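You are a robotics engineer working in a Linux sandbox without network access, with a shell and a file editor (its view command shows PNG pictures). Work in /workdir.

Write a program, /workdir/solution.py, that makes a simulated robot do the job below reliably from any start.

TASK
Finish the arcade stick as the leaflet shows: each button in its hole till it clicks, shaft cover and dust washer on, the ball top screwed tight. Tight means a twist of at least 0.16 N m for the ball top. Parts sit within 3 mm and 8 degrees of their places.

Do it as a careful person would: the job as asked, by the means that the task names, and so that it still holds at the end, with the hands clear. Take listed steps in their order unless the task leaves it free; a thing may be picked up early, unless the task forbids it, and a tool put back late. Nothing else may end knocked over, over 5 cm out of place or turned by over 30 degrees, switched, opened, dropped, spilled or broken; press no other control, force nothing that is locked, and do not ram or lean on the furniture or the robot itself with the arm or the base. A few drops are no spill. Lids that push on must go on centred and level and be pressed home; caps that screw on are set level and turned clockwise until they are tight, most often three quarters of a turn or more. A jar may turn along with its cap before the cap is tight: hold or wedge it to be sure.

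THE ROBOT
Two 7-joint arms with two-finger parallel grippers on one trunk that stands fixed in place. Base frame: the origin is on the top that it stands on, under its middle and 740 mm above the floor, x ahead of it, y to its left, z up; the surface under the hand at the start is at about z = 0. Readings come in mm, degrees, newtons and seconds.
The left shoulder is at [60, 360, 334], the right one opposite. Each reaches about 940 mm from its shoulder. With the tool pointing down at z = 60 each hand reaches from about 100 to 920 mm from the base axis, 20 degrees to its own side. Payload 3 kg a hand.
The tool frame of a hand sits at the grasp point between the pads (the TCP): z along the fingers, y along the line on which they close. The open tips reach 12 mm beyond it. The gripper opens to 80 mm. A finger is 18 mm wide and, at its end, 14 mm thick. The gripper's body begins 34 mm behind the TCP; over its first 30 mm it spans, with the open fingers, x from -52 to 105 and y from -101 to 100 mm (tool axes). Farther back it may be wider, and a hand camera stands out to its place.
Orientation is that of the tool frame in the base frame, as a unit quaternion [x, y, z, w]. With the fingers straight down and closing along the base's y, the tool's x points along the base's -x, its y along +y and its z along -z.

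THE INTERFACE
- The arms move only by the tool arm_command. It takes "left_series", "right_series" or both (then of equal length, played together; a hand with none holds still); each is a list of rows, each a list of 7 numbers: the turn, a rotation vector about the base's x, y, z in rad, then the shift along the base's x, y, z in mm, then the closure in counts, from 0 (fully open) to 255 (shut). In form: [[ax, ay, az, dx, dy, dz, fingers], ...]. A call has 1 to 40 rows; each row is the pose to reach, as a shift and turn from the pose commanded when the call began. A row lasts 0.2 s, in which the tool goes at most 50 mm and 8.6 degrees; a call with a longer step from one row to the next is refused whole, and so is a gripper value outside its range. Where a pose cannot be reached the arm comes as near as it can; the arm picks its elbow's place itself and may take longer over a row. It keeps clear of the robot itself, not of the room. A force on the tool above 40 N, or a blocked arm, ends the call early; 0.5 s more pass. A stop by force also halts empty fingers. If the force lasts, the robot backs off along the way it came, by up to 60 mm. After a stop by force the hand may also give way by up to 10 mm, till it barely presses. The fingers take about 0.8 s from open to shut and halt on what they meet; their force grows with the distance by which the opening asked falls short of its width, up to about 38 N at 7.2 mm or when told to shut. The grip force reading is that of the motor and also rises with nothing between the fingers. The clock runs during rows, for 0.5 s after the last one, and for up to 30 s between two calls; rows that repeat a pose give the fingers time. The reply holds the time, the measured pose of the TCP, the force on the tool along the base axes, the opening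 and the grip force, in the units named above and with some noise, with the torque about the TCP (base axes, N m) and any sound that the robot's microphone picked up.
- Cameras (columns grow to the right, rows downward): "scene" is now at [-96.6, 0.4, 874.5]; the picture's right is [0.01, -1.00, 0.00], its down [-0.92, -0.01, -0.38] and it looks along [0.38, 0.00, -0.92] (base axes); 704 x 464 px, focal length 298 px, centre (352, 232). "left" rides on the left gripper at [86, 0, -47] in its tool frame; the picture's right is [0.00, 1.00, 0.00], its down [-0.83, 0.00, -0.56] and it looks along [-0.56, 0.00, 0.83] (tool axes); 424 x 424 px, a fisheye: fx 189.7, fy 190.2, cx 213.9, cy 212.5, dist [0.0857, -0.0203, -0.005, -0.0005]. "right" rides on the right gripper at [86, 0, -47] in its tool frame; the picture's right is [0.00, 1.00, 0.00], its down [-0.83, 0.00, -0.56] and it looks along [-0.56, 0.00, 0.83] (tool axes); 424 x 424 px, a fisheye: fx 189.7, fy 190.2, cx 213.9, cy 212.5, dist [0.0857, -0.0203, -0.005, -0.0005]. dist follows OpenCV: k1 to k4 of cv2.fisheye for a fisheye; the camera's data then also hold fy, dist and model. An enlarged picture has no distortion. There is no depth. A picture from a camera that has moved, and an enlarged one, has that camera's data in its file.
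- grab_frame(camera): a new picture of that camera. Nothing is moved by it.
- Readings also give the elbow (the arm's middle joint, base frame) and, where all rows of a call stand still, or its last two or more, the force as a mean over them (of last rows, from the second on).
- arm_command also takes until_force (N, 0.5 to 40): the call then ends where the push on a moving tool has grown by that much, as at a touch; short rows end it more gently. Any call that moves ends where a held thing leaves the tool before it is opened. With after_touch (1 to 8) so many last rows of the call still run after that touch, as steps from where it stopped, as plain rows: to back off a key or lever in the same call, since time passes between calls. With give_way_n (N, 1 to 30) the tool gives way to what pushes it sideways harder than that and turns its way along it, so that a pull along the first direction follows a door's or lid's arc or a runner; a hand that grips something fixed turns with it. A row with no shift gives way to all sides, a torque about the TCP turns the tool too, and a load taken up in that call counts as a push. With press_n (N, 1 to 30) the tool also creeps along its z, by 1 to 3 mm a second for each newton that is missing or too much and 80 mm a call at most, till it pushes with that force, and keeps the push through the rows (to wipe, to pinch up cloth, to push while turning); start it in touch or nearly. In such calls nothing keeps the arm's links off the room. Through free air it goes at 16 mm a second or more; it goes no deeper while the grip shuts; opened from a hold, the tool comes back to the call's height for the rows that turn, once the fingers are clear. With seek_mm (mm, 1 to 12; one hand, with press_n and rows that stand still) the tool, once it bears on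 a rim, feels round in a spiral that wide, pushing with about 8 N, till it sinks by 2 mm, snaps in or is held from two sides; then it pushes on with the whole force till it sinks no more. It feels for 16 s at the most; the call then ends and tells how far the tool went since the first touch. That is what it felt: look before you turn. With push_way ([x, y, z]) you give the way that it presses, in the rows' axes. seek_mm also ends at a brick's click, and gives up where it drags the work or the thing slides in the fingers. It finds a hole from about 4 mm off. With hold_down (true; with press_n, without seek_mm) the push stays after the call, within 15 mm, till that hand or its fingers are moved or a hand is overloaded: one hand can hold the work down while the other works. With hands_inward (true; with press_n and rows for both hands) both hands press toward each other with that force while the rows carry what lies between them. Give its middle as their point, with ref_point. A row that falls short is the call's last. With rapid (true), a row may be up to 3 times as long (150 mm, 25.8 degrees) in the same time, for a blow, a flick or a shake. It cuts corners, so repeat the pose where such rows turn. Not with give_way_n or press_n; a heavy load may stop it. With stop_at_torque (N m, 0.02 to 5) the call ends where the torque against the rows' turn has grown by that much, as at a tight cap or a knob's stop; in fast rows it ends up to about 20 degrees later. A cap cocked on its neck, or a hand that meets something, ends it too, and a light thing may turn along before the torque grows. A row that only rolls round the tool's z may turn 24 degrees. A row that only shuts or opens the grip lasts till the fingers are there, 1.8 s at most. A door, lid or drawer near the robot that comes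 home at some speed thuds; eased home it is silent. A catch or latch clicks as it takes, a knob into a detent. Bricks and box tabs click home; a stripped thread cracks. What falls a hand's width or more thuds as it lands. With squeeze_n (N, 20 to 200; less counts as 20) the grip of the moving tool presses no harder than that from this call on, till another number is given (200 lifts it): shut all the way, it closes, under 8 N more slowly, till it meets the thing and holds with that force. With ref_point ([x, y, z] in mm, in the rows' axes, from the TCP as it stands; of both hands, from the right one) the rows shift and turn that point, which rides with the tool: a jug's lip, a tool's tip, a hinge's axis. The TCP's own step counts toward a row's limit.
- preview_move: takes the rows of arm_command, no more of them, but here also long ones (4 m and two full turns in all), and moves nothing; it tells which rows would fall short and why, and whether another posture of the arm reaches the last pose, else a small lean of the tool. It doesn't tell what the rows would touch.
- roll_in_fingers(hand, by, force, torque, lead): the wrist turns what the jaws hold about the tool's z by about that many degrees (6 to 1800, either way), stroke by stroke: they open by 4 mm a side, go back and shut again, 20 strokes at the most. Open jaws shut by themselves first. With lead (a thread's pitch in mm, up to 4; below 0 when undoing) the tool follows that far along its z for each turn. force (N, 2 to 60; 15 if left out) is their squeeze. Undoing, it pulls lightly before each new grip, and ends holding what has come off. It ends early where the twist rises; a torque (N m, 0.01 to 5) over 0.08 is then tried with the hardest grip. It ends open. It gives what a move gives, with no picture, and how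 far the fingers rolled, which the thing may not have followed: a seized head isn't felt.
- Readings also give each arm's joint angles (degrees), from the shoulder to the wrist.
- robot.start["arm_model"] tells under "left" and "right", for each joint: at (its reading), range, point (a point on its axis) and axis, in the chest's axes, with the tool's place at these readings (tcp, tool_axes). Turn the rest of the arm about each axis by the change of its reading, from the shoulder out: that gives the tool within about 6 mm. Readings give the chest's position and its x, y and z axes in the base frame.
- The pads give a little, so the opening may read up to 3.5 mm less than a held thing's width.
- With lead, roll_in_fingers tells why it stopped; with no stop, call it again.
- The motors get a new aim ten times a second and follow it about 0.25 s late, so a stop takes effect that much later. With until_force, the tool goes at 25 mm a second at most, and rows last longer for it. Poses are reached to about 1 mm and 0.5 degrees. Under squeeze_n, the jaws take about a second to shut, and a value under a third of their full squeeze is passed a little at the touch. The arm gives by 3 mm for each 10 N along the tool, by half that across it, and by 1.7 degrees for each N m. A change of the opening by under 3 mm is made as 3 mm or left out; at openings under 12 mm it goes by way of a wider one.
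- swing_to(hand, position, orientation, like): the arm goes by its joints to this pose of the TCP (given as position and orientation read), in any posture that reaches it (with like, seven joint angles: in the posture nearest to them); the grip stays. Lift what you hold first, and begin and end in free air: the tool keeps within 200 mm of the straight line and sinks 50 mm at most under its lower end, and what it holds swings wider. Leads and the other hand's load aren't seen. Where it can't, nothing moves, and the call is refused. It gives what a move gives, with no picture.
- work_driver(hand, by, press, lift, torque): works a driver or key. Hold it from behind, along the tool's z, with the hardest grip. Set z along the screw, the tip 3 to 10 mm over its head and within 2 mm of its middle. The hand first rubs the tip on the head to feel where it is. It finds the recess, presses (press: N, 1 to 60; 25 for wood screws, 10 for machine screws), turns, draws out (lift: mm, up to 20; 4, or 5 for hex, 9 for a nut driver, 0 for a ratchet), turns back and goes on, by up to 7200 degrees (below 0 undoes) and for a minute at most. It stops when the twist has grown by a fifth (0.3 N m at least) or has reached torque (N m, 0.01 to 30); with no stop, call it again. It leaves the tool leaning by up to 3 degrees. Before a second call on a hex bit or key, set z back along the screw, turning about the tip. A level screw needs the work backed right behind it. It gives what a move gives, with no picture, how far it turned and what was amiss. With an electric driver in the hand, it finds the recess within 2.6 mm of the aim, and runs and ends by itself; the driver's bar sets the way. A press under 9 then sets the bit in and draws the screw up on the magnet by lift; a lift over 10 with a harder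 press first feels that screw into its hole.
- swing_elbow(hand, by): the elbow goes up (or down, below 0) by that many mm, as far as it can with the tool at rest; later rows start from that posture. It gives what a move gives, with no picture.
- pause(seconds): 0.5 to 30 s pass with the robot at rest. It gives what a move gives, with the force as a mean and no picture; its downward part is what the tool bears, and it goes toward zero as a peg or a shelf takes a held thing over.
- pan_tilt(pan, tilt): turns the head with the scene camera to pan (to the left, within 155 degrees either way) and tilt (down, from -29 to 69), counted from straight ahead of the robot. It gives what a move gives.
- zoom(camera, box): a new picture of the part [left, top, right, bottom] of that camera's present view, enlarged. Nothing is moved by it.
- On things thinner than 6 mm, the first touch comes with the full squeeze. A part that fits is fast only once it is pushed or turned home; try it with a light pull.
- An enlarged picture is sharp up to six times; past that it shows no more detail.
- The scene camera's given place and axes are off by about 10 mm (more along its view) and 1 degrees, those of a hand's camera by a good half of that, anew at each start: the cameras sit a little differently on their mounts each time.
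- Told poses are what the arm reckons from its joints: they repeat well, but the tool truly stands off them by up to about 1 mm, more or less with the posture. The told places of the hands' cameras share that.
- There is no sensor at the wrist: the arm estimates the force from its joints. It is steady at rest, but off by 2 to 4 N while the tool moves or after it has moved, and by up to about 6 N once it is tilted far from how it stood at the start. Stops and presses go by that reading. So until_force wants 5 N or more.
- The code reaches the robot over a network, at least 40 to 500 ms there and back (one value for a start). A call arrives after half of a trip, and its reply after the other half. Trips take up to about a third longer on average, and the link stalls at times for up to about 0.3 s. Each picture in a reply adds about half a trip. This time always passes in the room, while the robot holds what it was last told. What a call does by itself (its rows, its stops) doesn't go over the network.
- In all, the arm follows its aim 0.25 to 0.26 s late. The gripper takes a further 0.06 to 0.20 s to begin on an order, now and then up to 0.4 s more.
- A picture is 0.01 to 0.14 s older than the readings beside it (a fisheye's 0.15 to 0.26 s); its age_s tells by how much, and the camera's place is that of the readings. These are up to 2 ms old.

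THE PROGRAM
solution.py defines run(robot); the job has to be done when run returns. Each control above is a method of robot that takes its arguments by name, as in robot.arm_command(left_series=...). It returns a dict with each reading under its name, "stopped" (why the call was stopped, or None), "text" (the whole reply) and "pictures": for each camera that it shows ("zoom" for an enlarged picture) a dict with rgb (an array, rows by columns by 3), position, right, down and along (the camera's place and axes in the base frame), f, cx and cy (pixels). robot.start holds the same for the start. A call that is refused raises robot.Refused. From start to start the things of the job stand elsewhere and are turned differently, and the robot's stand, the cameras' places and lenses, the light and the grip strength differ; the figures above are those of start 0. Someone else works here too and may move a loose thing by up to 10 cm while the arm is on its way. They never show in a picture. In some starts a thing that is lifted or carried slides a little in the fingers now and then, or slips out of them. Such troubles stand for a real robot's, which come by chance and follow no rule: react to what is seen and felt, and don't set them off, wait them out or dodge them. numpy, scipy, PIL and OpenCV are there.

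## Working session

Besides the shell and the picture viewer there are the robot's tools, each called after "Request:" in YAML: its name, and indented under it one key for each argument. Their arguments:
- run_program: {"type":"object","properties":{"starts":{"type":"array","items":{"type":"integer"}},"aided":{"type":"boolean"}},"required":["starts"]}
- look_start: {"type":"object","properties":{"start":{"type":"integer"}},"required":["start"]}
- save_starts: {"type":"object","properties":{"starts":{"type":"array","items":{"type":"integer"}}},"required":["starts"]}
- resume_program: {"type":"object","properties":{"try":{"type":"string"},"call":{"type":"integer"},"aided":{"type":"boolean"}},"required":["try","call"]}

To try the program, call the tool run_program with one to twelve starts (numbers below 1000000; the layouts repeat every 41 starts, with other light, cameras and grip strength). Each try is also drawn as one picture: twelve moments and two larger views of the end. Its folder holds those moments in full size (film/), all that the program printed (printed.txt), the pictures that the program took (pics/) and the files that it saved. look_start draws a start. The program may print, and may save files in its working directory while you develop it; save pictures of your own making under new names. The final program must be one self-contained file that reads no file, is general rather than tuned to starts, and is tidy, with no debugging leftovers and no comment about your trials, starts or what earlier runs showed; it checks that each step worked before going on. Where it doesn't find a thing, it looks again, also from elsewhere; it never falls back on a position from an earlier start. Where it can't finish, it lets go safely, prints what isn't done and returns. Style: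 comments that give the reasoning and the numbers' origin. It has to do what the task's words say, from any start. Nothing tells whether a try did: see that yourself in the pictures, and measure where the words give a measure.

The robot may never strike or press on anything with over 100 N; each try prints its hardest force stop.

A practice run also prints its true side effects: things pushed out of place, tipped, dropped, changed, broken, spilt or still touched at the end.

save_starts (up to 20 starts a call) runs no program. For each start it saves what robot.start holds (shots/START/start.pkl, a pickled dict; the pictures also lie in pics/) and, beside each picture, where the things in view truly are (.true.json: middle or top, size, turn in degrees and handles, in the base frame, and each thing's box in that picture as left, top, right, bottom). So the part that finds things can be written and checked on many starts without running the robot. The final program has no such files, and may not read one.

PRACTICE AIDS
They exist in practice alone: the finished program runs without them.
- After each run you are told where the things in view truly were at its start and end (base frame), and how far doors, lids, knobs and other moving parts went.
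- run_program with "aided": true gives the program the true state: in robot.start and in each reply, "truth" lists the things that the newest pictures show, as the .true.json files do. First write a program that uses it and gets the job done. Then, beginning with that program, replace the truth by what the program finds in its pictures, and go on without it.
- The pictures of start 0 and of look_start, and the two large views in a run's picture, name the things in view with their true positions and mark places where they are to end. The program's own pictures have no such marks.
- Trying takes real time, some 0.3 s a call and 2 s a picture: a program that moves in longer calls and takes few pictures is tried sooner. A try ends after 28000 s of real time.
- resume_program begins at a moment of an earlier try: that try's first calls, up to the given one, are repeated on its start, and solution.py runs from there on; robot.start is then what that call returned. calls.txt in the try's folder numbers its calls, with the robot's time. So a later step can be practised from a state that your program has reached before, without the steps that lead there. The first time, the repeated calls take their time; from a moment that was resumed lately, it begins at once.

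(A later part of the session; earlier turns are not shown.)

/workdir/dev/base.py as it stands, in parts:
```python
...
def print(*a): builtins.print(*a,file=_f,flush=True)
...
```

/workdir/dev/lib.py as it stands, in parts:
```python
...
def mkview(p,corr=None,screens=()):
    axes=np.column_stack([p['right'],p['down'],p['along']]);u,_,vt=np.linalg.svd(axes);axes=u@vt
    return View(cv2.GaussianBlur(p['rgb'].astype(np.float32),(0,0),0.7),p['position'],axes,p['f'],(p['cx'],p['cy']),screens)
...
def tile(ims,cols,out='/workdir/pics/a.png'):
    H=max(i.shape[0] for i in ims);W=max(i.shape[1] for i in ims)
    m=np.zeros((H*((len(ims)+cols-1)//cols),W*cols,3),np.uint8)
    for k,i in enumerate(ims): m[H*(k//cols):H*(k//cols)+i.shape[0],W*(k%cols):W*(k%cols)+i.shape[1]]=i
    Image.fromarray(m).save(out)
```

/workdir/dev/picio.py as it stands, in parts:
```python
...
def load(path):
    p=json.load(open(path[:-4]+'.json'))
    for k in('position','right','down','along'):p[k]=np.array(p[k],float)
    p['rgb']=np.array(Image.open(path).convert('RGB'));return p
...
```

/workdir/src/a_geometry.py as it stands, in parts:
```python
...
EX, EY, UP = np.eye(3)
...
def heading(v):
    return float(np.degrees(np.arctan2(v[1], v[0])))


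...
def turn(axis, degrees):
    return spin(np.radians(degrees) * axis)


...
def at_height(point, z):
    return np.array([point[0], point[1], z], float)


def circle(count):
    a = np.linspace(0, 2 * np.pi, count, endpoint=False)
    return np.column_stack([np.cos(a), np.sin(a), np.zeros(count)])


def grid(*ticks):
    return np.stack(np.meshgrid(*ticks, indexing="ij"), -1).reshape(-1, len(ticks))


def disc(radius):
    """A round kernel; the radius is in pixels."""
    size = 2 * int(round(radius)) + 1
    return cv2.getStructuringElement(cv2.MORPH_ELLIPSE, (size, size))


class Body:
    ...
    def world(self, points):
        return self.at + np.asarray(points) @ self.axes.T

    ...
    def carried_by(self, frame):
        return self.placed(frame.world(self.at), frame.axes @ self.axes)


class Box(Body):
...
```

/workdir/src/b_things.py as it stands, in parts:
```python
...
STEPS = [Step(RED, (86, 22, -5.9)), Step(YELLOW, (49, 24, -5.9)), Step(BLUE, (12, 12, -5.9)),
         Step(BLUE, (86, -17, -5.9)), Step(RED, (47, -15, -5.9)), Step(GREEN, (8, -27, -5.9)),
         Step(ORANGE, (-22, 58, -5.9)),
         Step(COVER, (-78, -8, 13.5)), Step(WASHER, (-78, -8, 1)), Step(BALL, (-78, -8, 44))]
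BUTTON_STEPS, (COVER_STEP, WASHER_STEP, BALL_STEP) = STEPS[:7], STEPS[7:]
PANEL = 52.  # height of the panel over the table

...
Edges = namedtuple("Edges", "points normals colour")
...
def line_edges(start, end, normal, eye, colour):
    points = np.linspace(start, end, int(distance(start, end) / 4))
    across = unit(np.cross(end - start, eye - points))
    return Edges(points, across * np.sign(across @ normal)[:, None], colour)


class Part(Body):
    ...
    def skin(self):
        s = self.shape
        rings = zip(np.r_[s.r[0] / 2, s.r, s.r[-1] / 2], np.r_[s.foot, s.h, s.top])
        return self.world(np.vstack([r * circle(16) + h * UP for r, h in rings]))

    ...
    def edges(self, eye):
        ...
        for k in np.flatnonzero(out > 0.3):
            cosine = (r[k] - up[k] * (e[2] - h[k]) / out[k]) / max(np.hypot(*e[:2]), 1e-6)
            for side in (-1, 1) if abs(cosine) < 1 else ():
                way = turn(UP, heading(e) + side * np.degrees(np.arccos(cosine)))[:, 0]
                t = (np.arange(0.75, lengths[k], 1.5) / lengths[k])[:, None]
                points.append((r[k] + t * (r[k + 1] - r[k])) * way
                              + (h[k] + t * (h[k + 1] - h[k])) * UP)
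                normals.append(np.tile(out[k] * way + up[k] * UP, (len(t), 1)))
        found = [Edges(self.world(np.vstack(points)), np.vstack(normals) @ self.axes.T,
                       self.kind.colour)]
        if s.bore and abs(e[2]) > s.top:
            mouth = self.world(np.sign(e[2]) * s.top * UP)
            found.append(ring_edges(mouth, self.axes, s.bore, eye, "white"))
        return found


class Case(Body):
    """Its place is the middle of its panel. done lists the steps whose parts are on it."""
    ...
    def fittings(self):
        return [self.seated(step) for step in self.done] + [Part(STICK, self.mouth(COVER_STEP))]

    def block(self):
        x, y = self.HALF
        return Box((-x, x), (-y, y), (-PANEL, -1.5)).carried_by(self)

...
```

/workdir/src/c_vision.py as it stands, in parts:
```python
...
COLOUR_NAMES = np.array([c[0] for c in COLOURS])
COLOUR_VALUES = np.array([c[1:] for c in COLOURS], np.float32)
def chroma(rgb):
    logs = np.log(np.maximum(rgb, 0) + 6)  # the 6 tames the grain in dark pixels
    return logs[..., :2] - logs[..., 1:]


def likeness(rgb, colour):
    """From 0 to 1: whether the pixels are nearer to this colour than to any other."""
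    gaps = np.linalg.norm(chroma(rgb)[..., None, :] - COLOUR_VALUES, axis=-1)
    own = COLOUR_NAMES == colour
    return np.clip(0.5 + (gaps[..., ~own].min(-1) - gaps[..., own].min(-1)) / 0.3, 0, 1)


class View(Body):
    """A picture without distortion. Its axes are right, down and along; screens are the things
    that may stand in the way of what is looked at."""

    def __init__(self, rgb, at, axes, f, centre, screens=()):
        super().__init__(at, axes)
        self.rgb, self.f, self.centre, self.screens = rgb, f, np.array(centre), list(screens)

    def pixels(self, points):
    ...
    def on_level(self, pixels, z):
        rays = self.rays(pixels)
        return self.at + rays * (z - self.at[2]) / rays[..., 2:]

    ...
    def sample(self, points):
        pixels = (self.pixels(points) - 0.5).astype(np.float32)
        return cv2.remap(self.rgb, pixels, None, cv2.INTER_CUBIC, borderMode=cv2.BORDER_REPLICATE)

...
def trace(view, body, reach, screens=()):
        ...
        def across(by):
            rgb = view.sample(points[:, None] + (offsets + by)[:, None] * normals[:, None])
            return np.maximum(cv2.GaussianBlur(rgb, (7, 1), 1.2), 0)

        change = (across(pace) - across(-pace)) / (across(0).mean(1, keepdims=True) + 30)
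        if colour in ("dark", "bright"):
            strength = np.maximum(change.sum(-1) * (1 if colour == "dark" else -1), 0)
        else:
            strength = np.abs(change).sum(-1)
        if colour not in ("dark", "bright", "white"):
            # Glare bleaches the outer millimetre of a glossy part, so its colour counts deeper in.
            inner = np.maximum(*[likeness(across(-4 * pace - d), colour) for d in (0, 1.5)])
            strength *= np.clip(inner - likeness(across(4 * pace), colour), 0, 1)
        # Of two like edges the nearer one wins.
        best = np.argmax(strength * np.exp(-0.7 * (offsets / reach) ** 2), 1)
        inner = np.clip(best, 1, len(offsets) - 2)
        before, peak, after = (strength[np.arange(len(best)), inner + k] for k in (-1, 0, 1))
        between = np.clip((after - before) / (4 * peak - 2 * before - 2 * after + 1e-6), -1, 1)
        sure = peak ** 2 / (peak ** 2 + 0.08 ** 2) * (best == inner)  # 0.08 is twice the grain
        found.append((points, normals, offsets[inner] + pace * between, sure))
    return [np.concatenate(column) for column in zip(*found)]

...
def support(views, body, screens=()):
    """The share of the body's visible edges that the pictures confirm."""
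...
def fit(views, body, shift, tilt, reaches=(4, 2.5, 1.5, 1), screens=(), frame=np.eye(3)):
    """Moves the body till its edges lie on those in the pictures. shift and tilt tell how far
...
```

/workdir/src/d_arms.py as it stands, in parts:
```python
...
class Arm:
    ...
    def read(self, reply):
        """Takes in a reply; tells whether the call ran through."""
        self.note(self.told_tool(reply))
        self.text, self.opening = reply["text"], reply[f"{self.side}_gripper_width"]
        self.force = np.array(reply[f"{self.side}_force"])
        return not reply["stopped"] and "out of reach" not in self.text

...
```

View /workdir/pics/a.png

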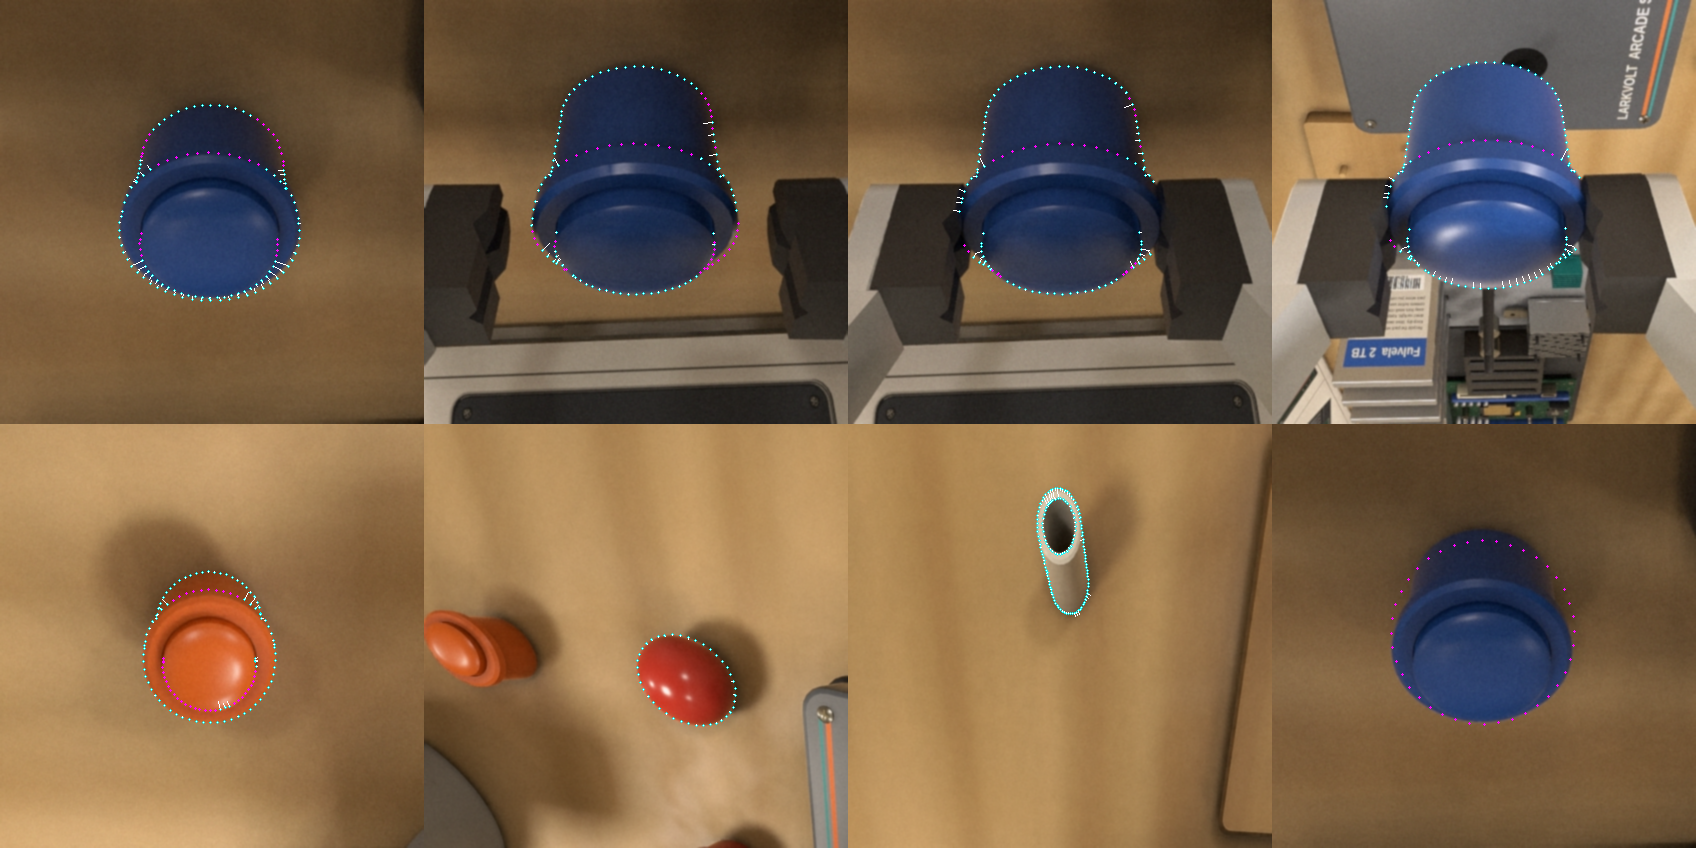

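```bash
cd /workdir; python3 - <<'E'
s=open('src/b_things.py').read()
s=s.replace("PANEL = 52.  #","PANEL = 52.5  #")
s=s.replace("""        found = [Edges(self.world(np.vstack(points)), np.vstack(normals) @ self.axes.T,
                       self.kind.colour)]
""","""        points, normals = self.world(np.vstack(points)), np.vstack(normals) @ self.axes.T
        # An edge with the part itself behind it hardly shows.
        shows = ~self.blocks(points + 0.8 * normals, 2 * points - eye)
        found = [Edges(points[shows], normals[shows], self.kind.colour)]
""")
s=s.replace("""        return Box((-x, x), (-y, y), (-PANEL, -1.5)).carried_by(self)""","""        return Box((-x, x), (-y, y), (-PANEL, -1.5)).carried_by(self)""")
s+='''

class Board(Body):
    """The wooden board with three pegs on which the washer lies; its place is the washer's peg."""
    X, Y, HEIGHT = (-26., 70.), (-28., 72.), 10.
    PEGS, PEG_HEIGHT = np.array([(0., 0., 0.), (24., 47., 0.), (47., 1., 0.)]), 26.

    def corners(self):
        return self.world([(self.X[i], self.Y[j], 0) for i, j in ((0, 0), (1, 0), (1, 1), (0, 1))])

    def edges(self, eye):
        corners = self.corners() + self.HEIGHT * UP
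        return [line_edges(a, b, np.cross(b - a, UP), eye, "white")
                for a, b in zip(corners, np.roll(corners, -1, 0))]

    def blocks(self, points, eye):
        return Box(self.X, self.Y, (0, self.HEIGHT - 1)).carried_by(self).blocks(points, eye)
'''
open('src/b_things.py','w').write(s)
s=open('src/c_vision.py').read()
a=s.index('def likeness');b=s.index('class View')
s=s[:a]+'''def colour_gap(rgb, colour):
    values = COLOUR_VALUES[COLOUR_NAMES == colour]
    return np.linalg.norm(chroma(rgb)[..., None, :] - values, axis=-1).min(-1)


def name_colours(rgb, cast=0.):
    """The name of each pixel's nearest colour."""
    gaps = ((chroma(rgb)[..., None, :] - cast - COLOUR_VALUES) ** 2).sum(-1)
    return COLOUR_NAMES[gaps.argmin(-1)]


'''+s[b:]
s=s.replace("""            inner = np.maximum(*[likeness(across(-4 * pace - d), colour) for d in (0, 1.5)])
            strength *= np.clip(inner - likeness(across(4 * pace), colour), 0, 1)
""","""            inside = np.minimum(*[colour_gap(across(-4 * pace - d), colour) for d in (0, 1.5)])
            strength *= np.clip((colour_gap(across(4 * pace), colour) - inside) / 0.3, 0, 1)
""")
open('src/c_vision.py','w').write(s)
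E
cat > src/e_table.py <<'E'


# ------------------------------------------------------------------------ the map of the table

CELL = 2.
MAP_X, MAP_Y = np.arange(-100, 760, CELL), np.arange(-800, 800, CELL)
MAP = grid(MAP_X, MAP_Y, [0.]).reshape(len(MAP_X), len(MAP_Y), 3)
# The stretch of table where parts may lie: between the arms, from the mast to the wall.
FIELD = grid([0., 590.], [-500., 480.], [0.])
# The mast and its clamp, and an arm's foot; measured in pictures.
MAST = [Box((-100, 50), (-46, 46), (0, 900)), Box((0, 84), (-28, 28), (0, 116))]
ARM_FOOT_RADIUS = 80.
WALL_X = 690.

# A patch of colour that may be a part.
Spot = namedtuple("Spot", "colour at")


def cells(points):
    """Map coordinates in OpenCV's order: column (y), then row (x)."""
    return ((points[..., :2] - [MAP_X[0], MAP_Y[0]]) / CELL)[..., ::-1]


def footprint(points):
    mask = np.zeros(MAP.shape[:2], np.uint8)
    cv2.fillConvexPoly(mask, cv2.convexHull(np.round(cells(points) * 16).astype(np.int32)), 1,
                       shift=4)
    return mask > 0


def grown(mask, by):
    return cv2.dilate(mask.astype(np.uint8), disc(by / CELL)) > 0


def opened(mask, width):
    """Without what is narrower than width."""
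    return cv2.morphologyEx(mask.astype(np.uint8), cv2.MORPH_OPEN, disc(width / CELL / 2)) > 0


def patches(mask, least, most):
    """The connected patches whose area lies between these many square mm."""
    count, labels, stats, _ = cv2.connectedComponentsWithStats(mask.astype(np.uint8))
    return [labels == k for k in range(1, count) if least < stats[k, 4] * CELL ** 2 < most]


def find_case(view, done, yaws=range(0, 360, 4)):
    """Matches a grey panel with marks at its holes against the picture, then fits its edges."""
    points = MAP[::2, ::2] + PANEL * UP
    rgb = cv2.resize(view.sample(MAP + PANEL * UP), points.shape[1::-1], None, 0, 0, cv2.INTER_AREA)
    seen, grey = view.shows(points), np.clip(rgb.mean(-1), 0, 255)
    usual = cv2.medianBlur(grey.astype(np.uint8), 15) + 10.
    panel = seen & (name_colours(rgb) == "white") & (grey < 1.5 * usual)
    marked = seen * np.clip(4 * np.abs(grey + 10 - usual) / usual + ~panel, 0, 1)
    ticks = 2 * CELL * np.arange(-45, 46)
    near = grid(ticks, ticks, [0.]).reshape(len(ticks), len(ticks), 3)
    seats = np.array([step.seat[:2] for step in STEPS])
    best = (-np.inf,)
    for yaw in yaws:
        flat = (near @ turn(UP, yaw))[..., :2]
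        outside = (np.abs(flat) - Case.HALF).max(-1)
        from_seat = np.linalg.norm(flat[..., None, :] - seats, axis=-1).min(-1)
        plain, rim, holes = (outside < -4) & (from_seat > 18), abs(outside - 12) < 8, from_seat < 13
        score = sum(cv2.filter2D(layer.astype(np.float32), -1, yes / yes.sum() - no / no.sum())
                    for layer, yes, no in ((panel, plain, rim), (marked, holes, plain)))
        top = np.unravel_index(score.argmax(), score.shape)
        if score[top] > best[0]:
            best = (score[top], Case(points[top], yaw, done))
    case = fit([view], best[1], (10, 10, 5), (0.01, 0.01, 5), (8, 6, 4, 3, 2, 2))
    return case if support([view], case) > 0.4 else None


def find_board(view, washer):
    boards = [Board(at_height(washer, 0), turn(UP, yaw)) for yaw in range(0, 360, 6)]
    board = max(boards, key=lambda b: support([view], b))
    return fit([view], board, (2, 2, 0.01), (0.01, 0.01, 5), (3, 2))


class Survey:
    """What one picture from above tells: spots that may be parts, and how high all else may be."""

    def __init__(self, view, case):
        rgb, seen = view.sample(MAP), view.shows(MAP)

        def shadow(points):
            return footprint(view.at + (points - view.at) * view.at[2] / (view.at[2] - points[:, 2:]))

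        wood = seen & (name_colours(rgb) == "table")
        names = name_colours(rgb, np.median(chroma(rgb[wood]), 0) - COLOUR_VALUES[0])
        wood, grey = seen & (names == "table"), rgb.mean(-1)
        on_case = shadow(case.block().skin(300))
        panel = shadow(case.world(grid(*np.outer(Case.HALF - 4, [-1, 1]), [0.])))
        fitted = np.any([shadow(part.skin()) for part in case.fittings()], 0)
        mast = shadow(np.vstack([MAST[1].skin(300), grid([-60., 55.], [-55., 55.], [0., 120.])]))
        free, explained = seen & ~grown(fitted, 4), grown(on_case | mast, 5)
        self.spots = []

        def add(colour, patch, height):
            # Seen from aside, a part's middle stands nearer the camera than its patch on the map.
            z = height + (PANEL if panel[patch].mean() > 0.6 else 0)
            place = MAP[patch].mean(0)
            self.spots.append(Spot(colour, place + (view.at - place) * z / view.at[2]))

        for colour in ("red", "orange", "yellow", "green", "blue"):
            for patch in patches(opened(free & (names == colour), 12), 200, 4000):
                # Printed buttons on the leaflet have no table round them.
                if (wood | on_case)[grown(patch, 12) & ~grown(patch, 4)].mean() > 0.25:
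                    explained |= grown(patch, 8)
                    for piece in self.split(patch):
                        add(colour, piece, 15)
        # White parts are grey patches too small to be furniture, or bright ones on the panel.
        other = seen & ~wood & ~explained
        pale = other & ~grown(opened(other, 50), 2) & (grey > 0.4 * np.median(grey[wood]))
        if panel[seen].any():
            pale |= opened(free & panel & ~grown(names != "white", 2)
                           & (grey > 1.5 * np.median(grey[panel & seen])), 8)
        for patch in patches(opened(grown(pale, 2), 10), 150, 2200):
            if (wood | explained)[grown(patch, 10) & ~grown(patch, 3)].mean() > 0.6:
                large = patch.sum() * CELL ** 2 > 950
                add("washer" if large else "cover", patch, 23 if large else 12)
                other &= ~grown(patch, 4)
        self.guess = self.guess_heights(opened(other, 8))

    @staticmethod
    def split(patch):
        """Two parts of one colour may touch; one covers 1500 square mm at the most."""
        if patch.sum() * CELL ** 2 < 1700:
            return [patch]
        offsets = MAP - MAP[patch].mean(0)
        ahead = offsets @ np.linalg.svd(offsets[patch], full_matrices=False)[2][0] > 0
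        return [patch & ahead, patch & ~ahead]

    @staticmethod
    def guess_heights(other):
        """One picture gives no heights, so these err on the high side: the things on the rack
        stand a little in from its edge and are 105 mm high at most, and the leaflets at the back
        lean away from their feet and are 265 mm high."""
        inward = cv2.distanceTransform(other.astype(np.uint8), cv2.DIST_L2, 5) * CELL
        behind = np.zeros(other.shape, np.float32)
        for row in np.flatnonzero(MAP_X > 420):
            beyond = MAP_X[row] > FIELD[:, 0].max() - 10
            behind[row] = (behind[row - 1] + CELL) * (other[row] | beyond & (behind[row - 1] > 0))
        return np.maximum(np.minimum(5 * inward, 108), np.minimum(2.8 * behind, 270))
E
cat > dev/t4.py <<'E'
exec(open('dev/lib.py').read())
import time,json
ims=[]
for s in (1,4,6,9,10,14,17,18):
    S=pickle.load(open(f'runs/013_start{s}/survey.pkl','rb'));v=mkview(S[0][0]);tr={o['name']+str(o['centre']):o for p,t in S for o in t}
    t=time.time();c=find_case(v,[]);t1=time.time();sv=Survey(v,c);t2=time.time()
    w=[p for p in sv.spots if p.colour=='washer'];b=find_board(v,w[0].at) if w else None
    print(s,c.at,round(heading(c.axes[:,0]),1),round(support([v],c),2),b and (round(heading(b.axes[:,0])),round(support([v],b),2)),[o['yaw'] for o in tr.values() if 'washer' in o['name']],'t',round(t1-t,1),round(t2-t1,1),round(time.time()-t2,1),' '.join(sorted(p.colour[:3] for p in sv.spots)))
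    im=np.clip(v.sample(MAP),0,255).astype(np.uint8);im[...,2]=np.clip(im[...,2]+sv.guess*.9,0,255)
    for p in sv.spots: cv2.circle(im,tuple(int(x) for x in cells(p.at)),9,(255,255,255),1)
    for P in [c.world(np.array([[-1,-1,0],[1,-1,0],[1,1,0],[-1,1,0]])*[132,87,0])]+([b.corners()] if b else []): cv2.polylines(im,[cells(P).astype(np.int32)],True,(0,255,0))
    ims.append(cv2.resize(im[370:30:-1,670:130:-1],None,fx=1.4,fy=1.4))
tile(ims,2)
d=pickle.load(open('shots/0/start.pkl','rb'))['pictures']['scene'];v=mkview(d)
print(v.on_level(np.array([[301,65.5],[445,65.]]),265),v.on_level(np.array([[299,166.],[441,168]]),0))
E
python3 dev/t4.py
```

```text
1 [203.11 -67.53  44.29] 107.9 0.89 (-23, np.float64(0.24)) [-88.0] t 0.8 0.3 0.1 blu cov cov cov gre ora red red red was was was was yel
4 [155.44 -13.98  60.69] 79.1 0.9 (-88, np.float64(0.66)) [-88.0] t 0.8 0.3 0.1 blu blu cov cov gre ora red red red was yel
6 [272.24  44.72  69.62] -89.3 0.95 (-85, np.float64(0.28)) [-89.0] t 0.8 0.3 0.1 blu blu cov cov cov cov cov gre red red red was was
9 [304.35  23.04  45.45] 6.5 0.92 (120, np.float64(0.19)) [-87.0] t 0.8 0.3 0.1 blu blu cov cov cov gre ora red red red was was was was
10 [239.71  95.53  53.65] -159.9 0.95 (-120, np.float64(0.16)) [-75.0] t 0.8 0.3 0.1 blu cov cov cov cov cov gre ora red red red was was
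14 [338.22  49.39  55.98] -91.2 0.93 (-102, np.float64(0.22)) [-90.0] t 0.8 0.3 0.1 blu blu cov cov cov gre ora red red red was was
17 [257.34 -21.77  58.72] -89.1 0.94 (-76, np.float64(0.64)) [-77.0] t 0.8 0.3 0.1 blu blu cov cov cov cov cov cov cov gre ora red red red was
18 [270.42 -76.49  46.1 ] -91.5 0.9 (-47, np.float64(0.19)) [-77.0] t 0.8 0.3 0.1 blu cov cov cov cov gre ora red red red was was yel
[[ 673.95  152.66  265.  ]
 [ 678.84 -262.35  265.  ]] [[ 514.18  190.      0.  ]
 [ 509.29 -305.69    0.  ]]
```

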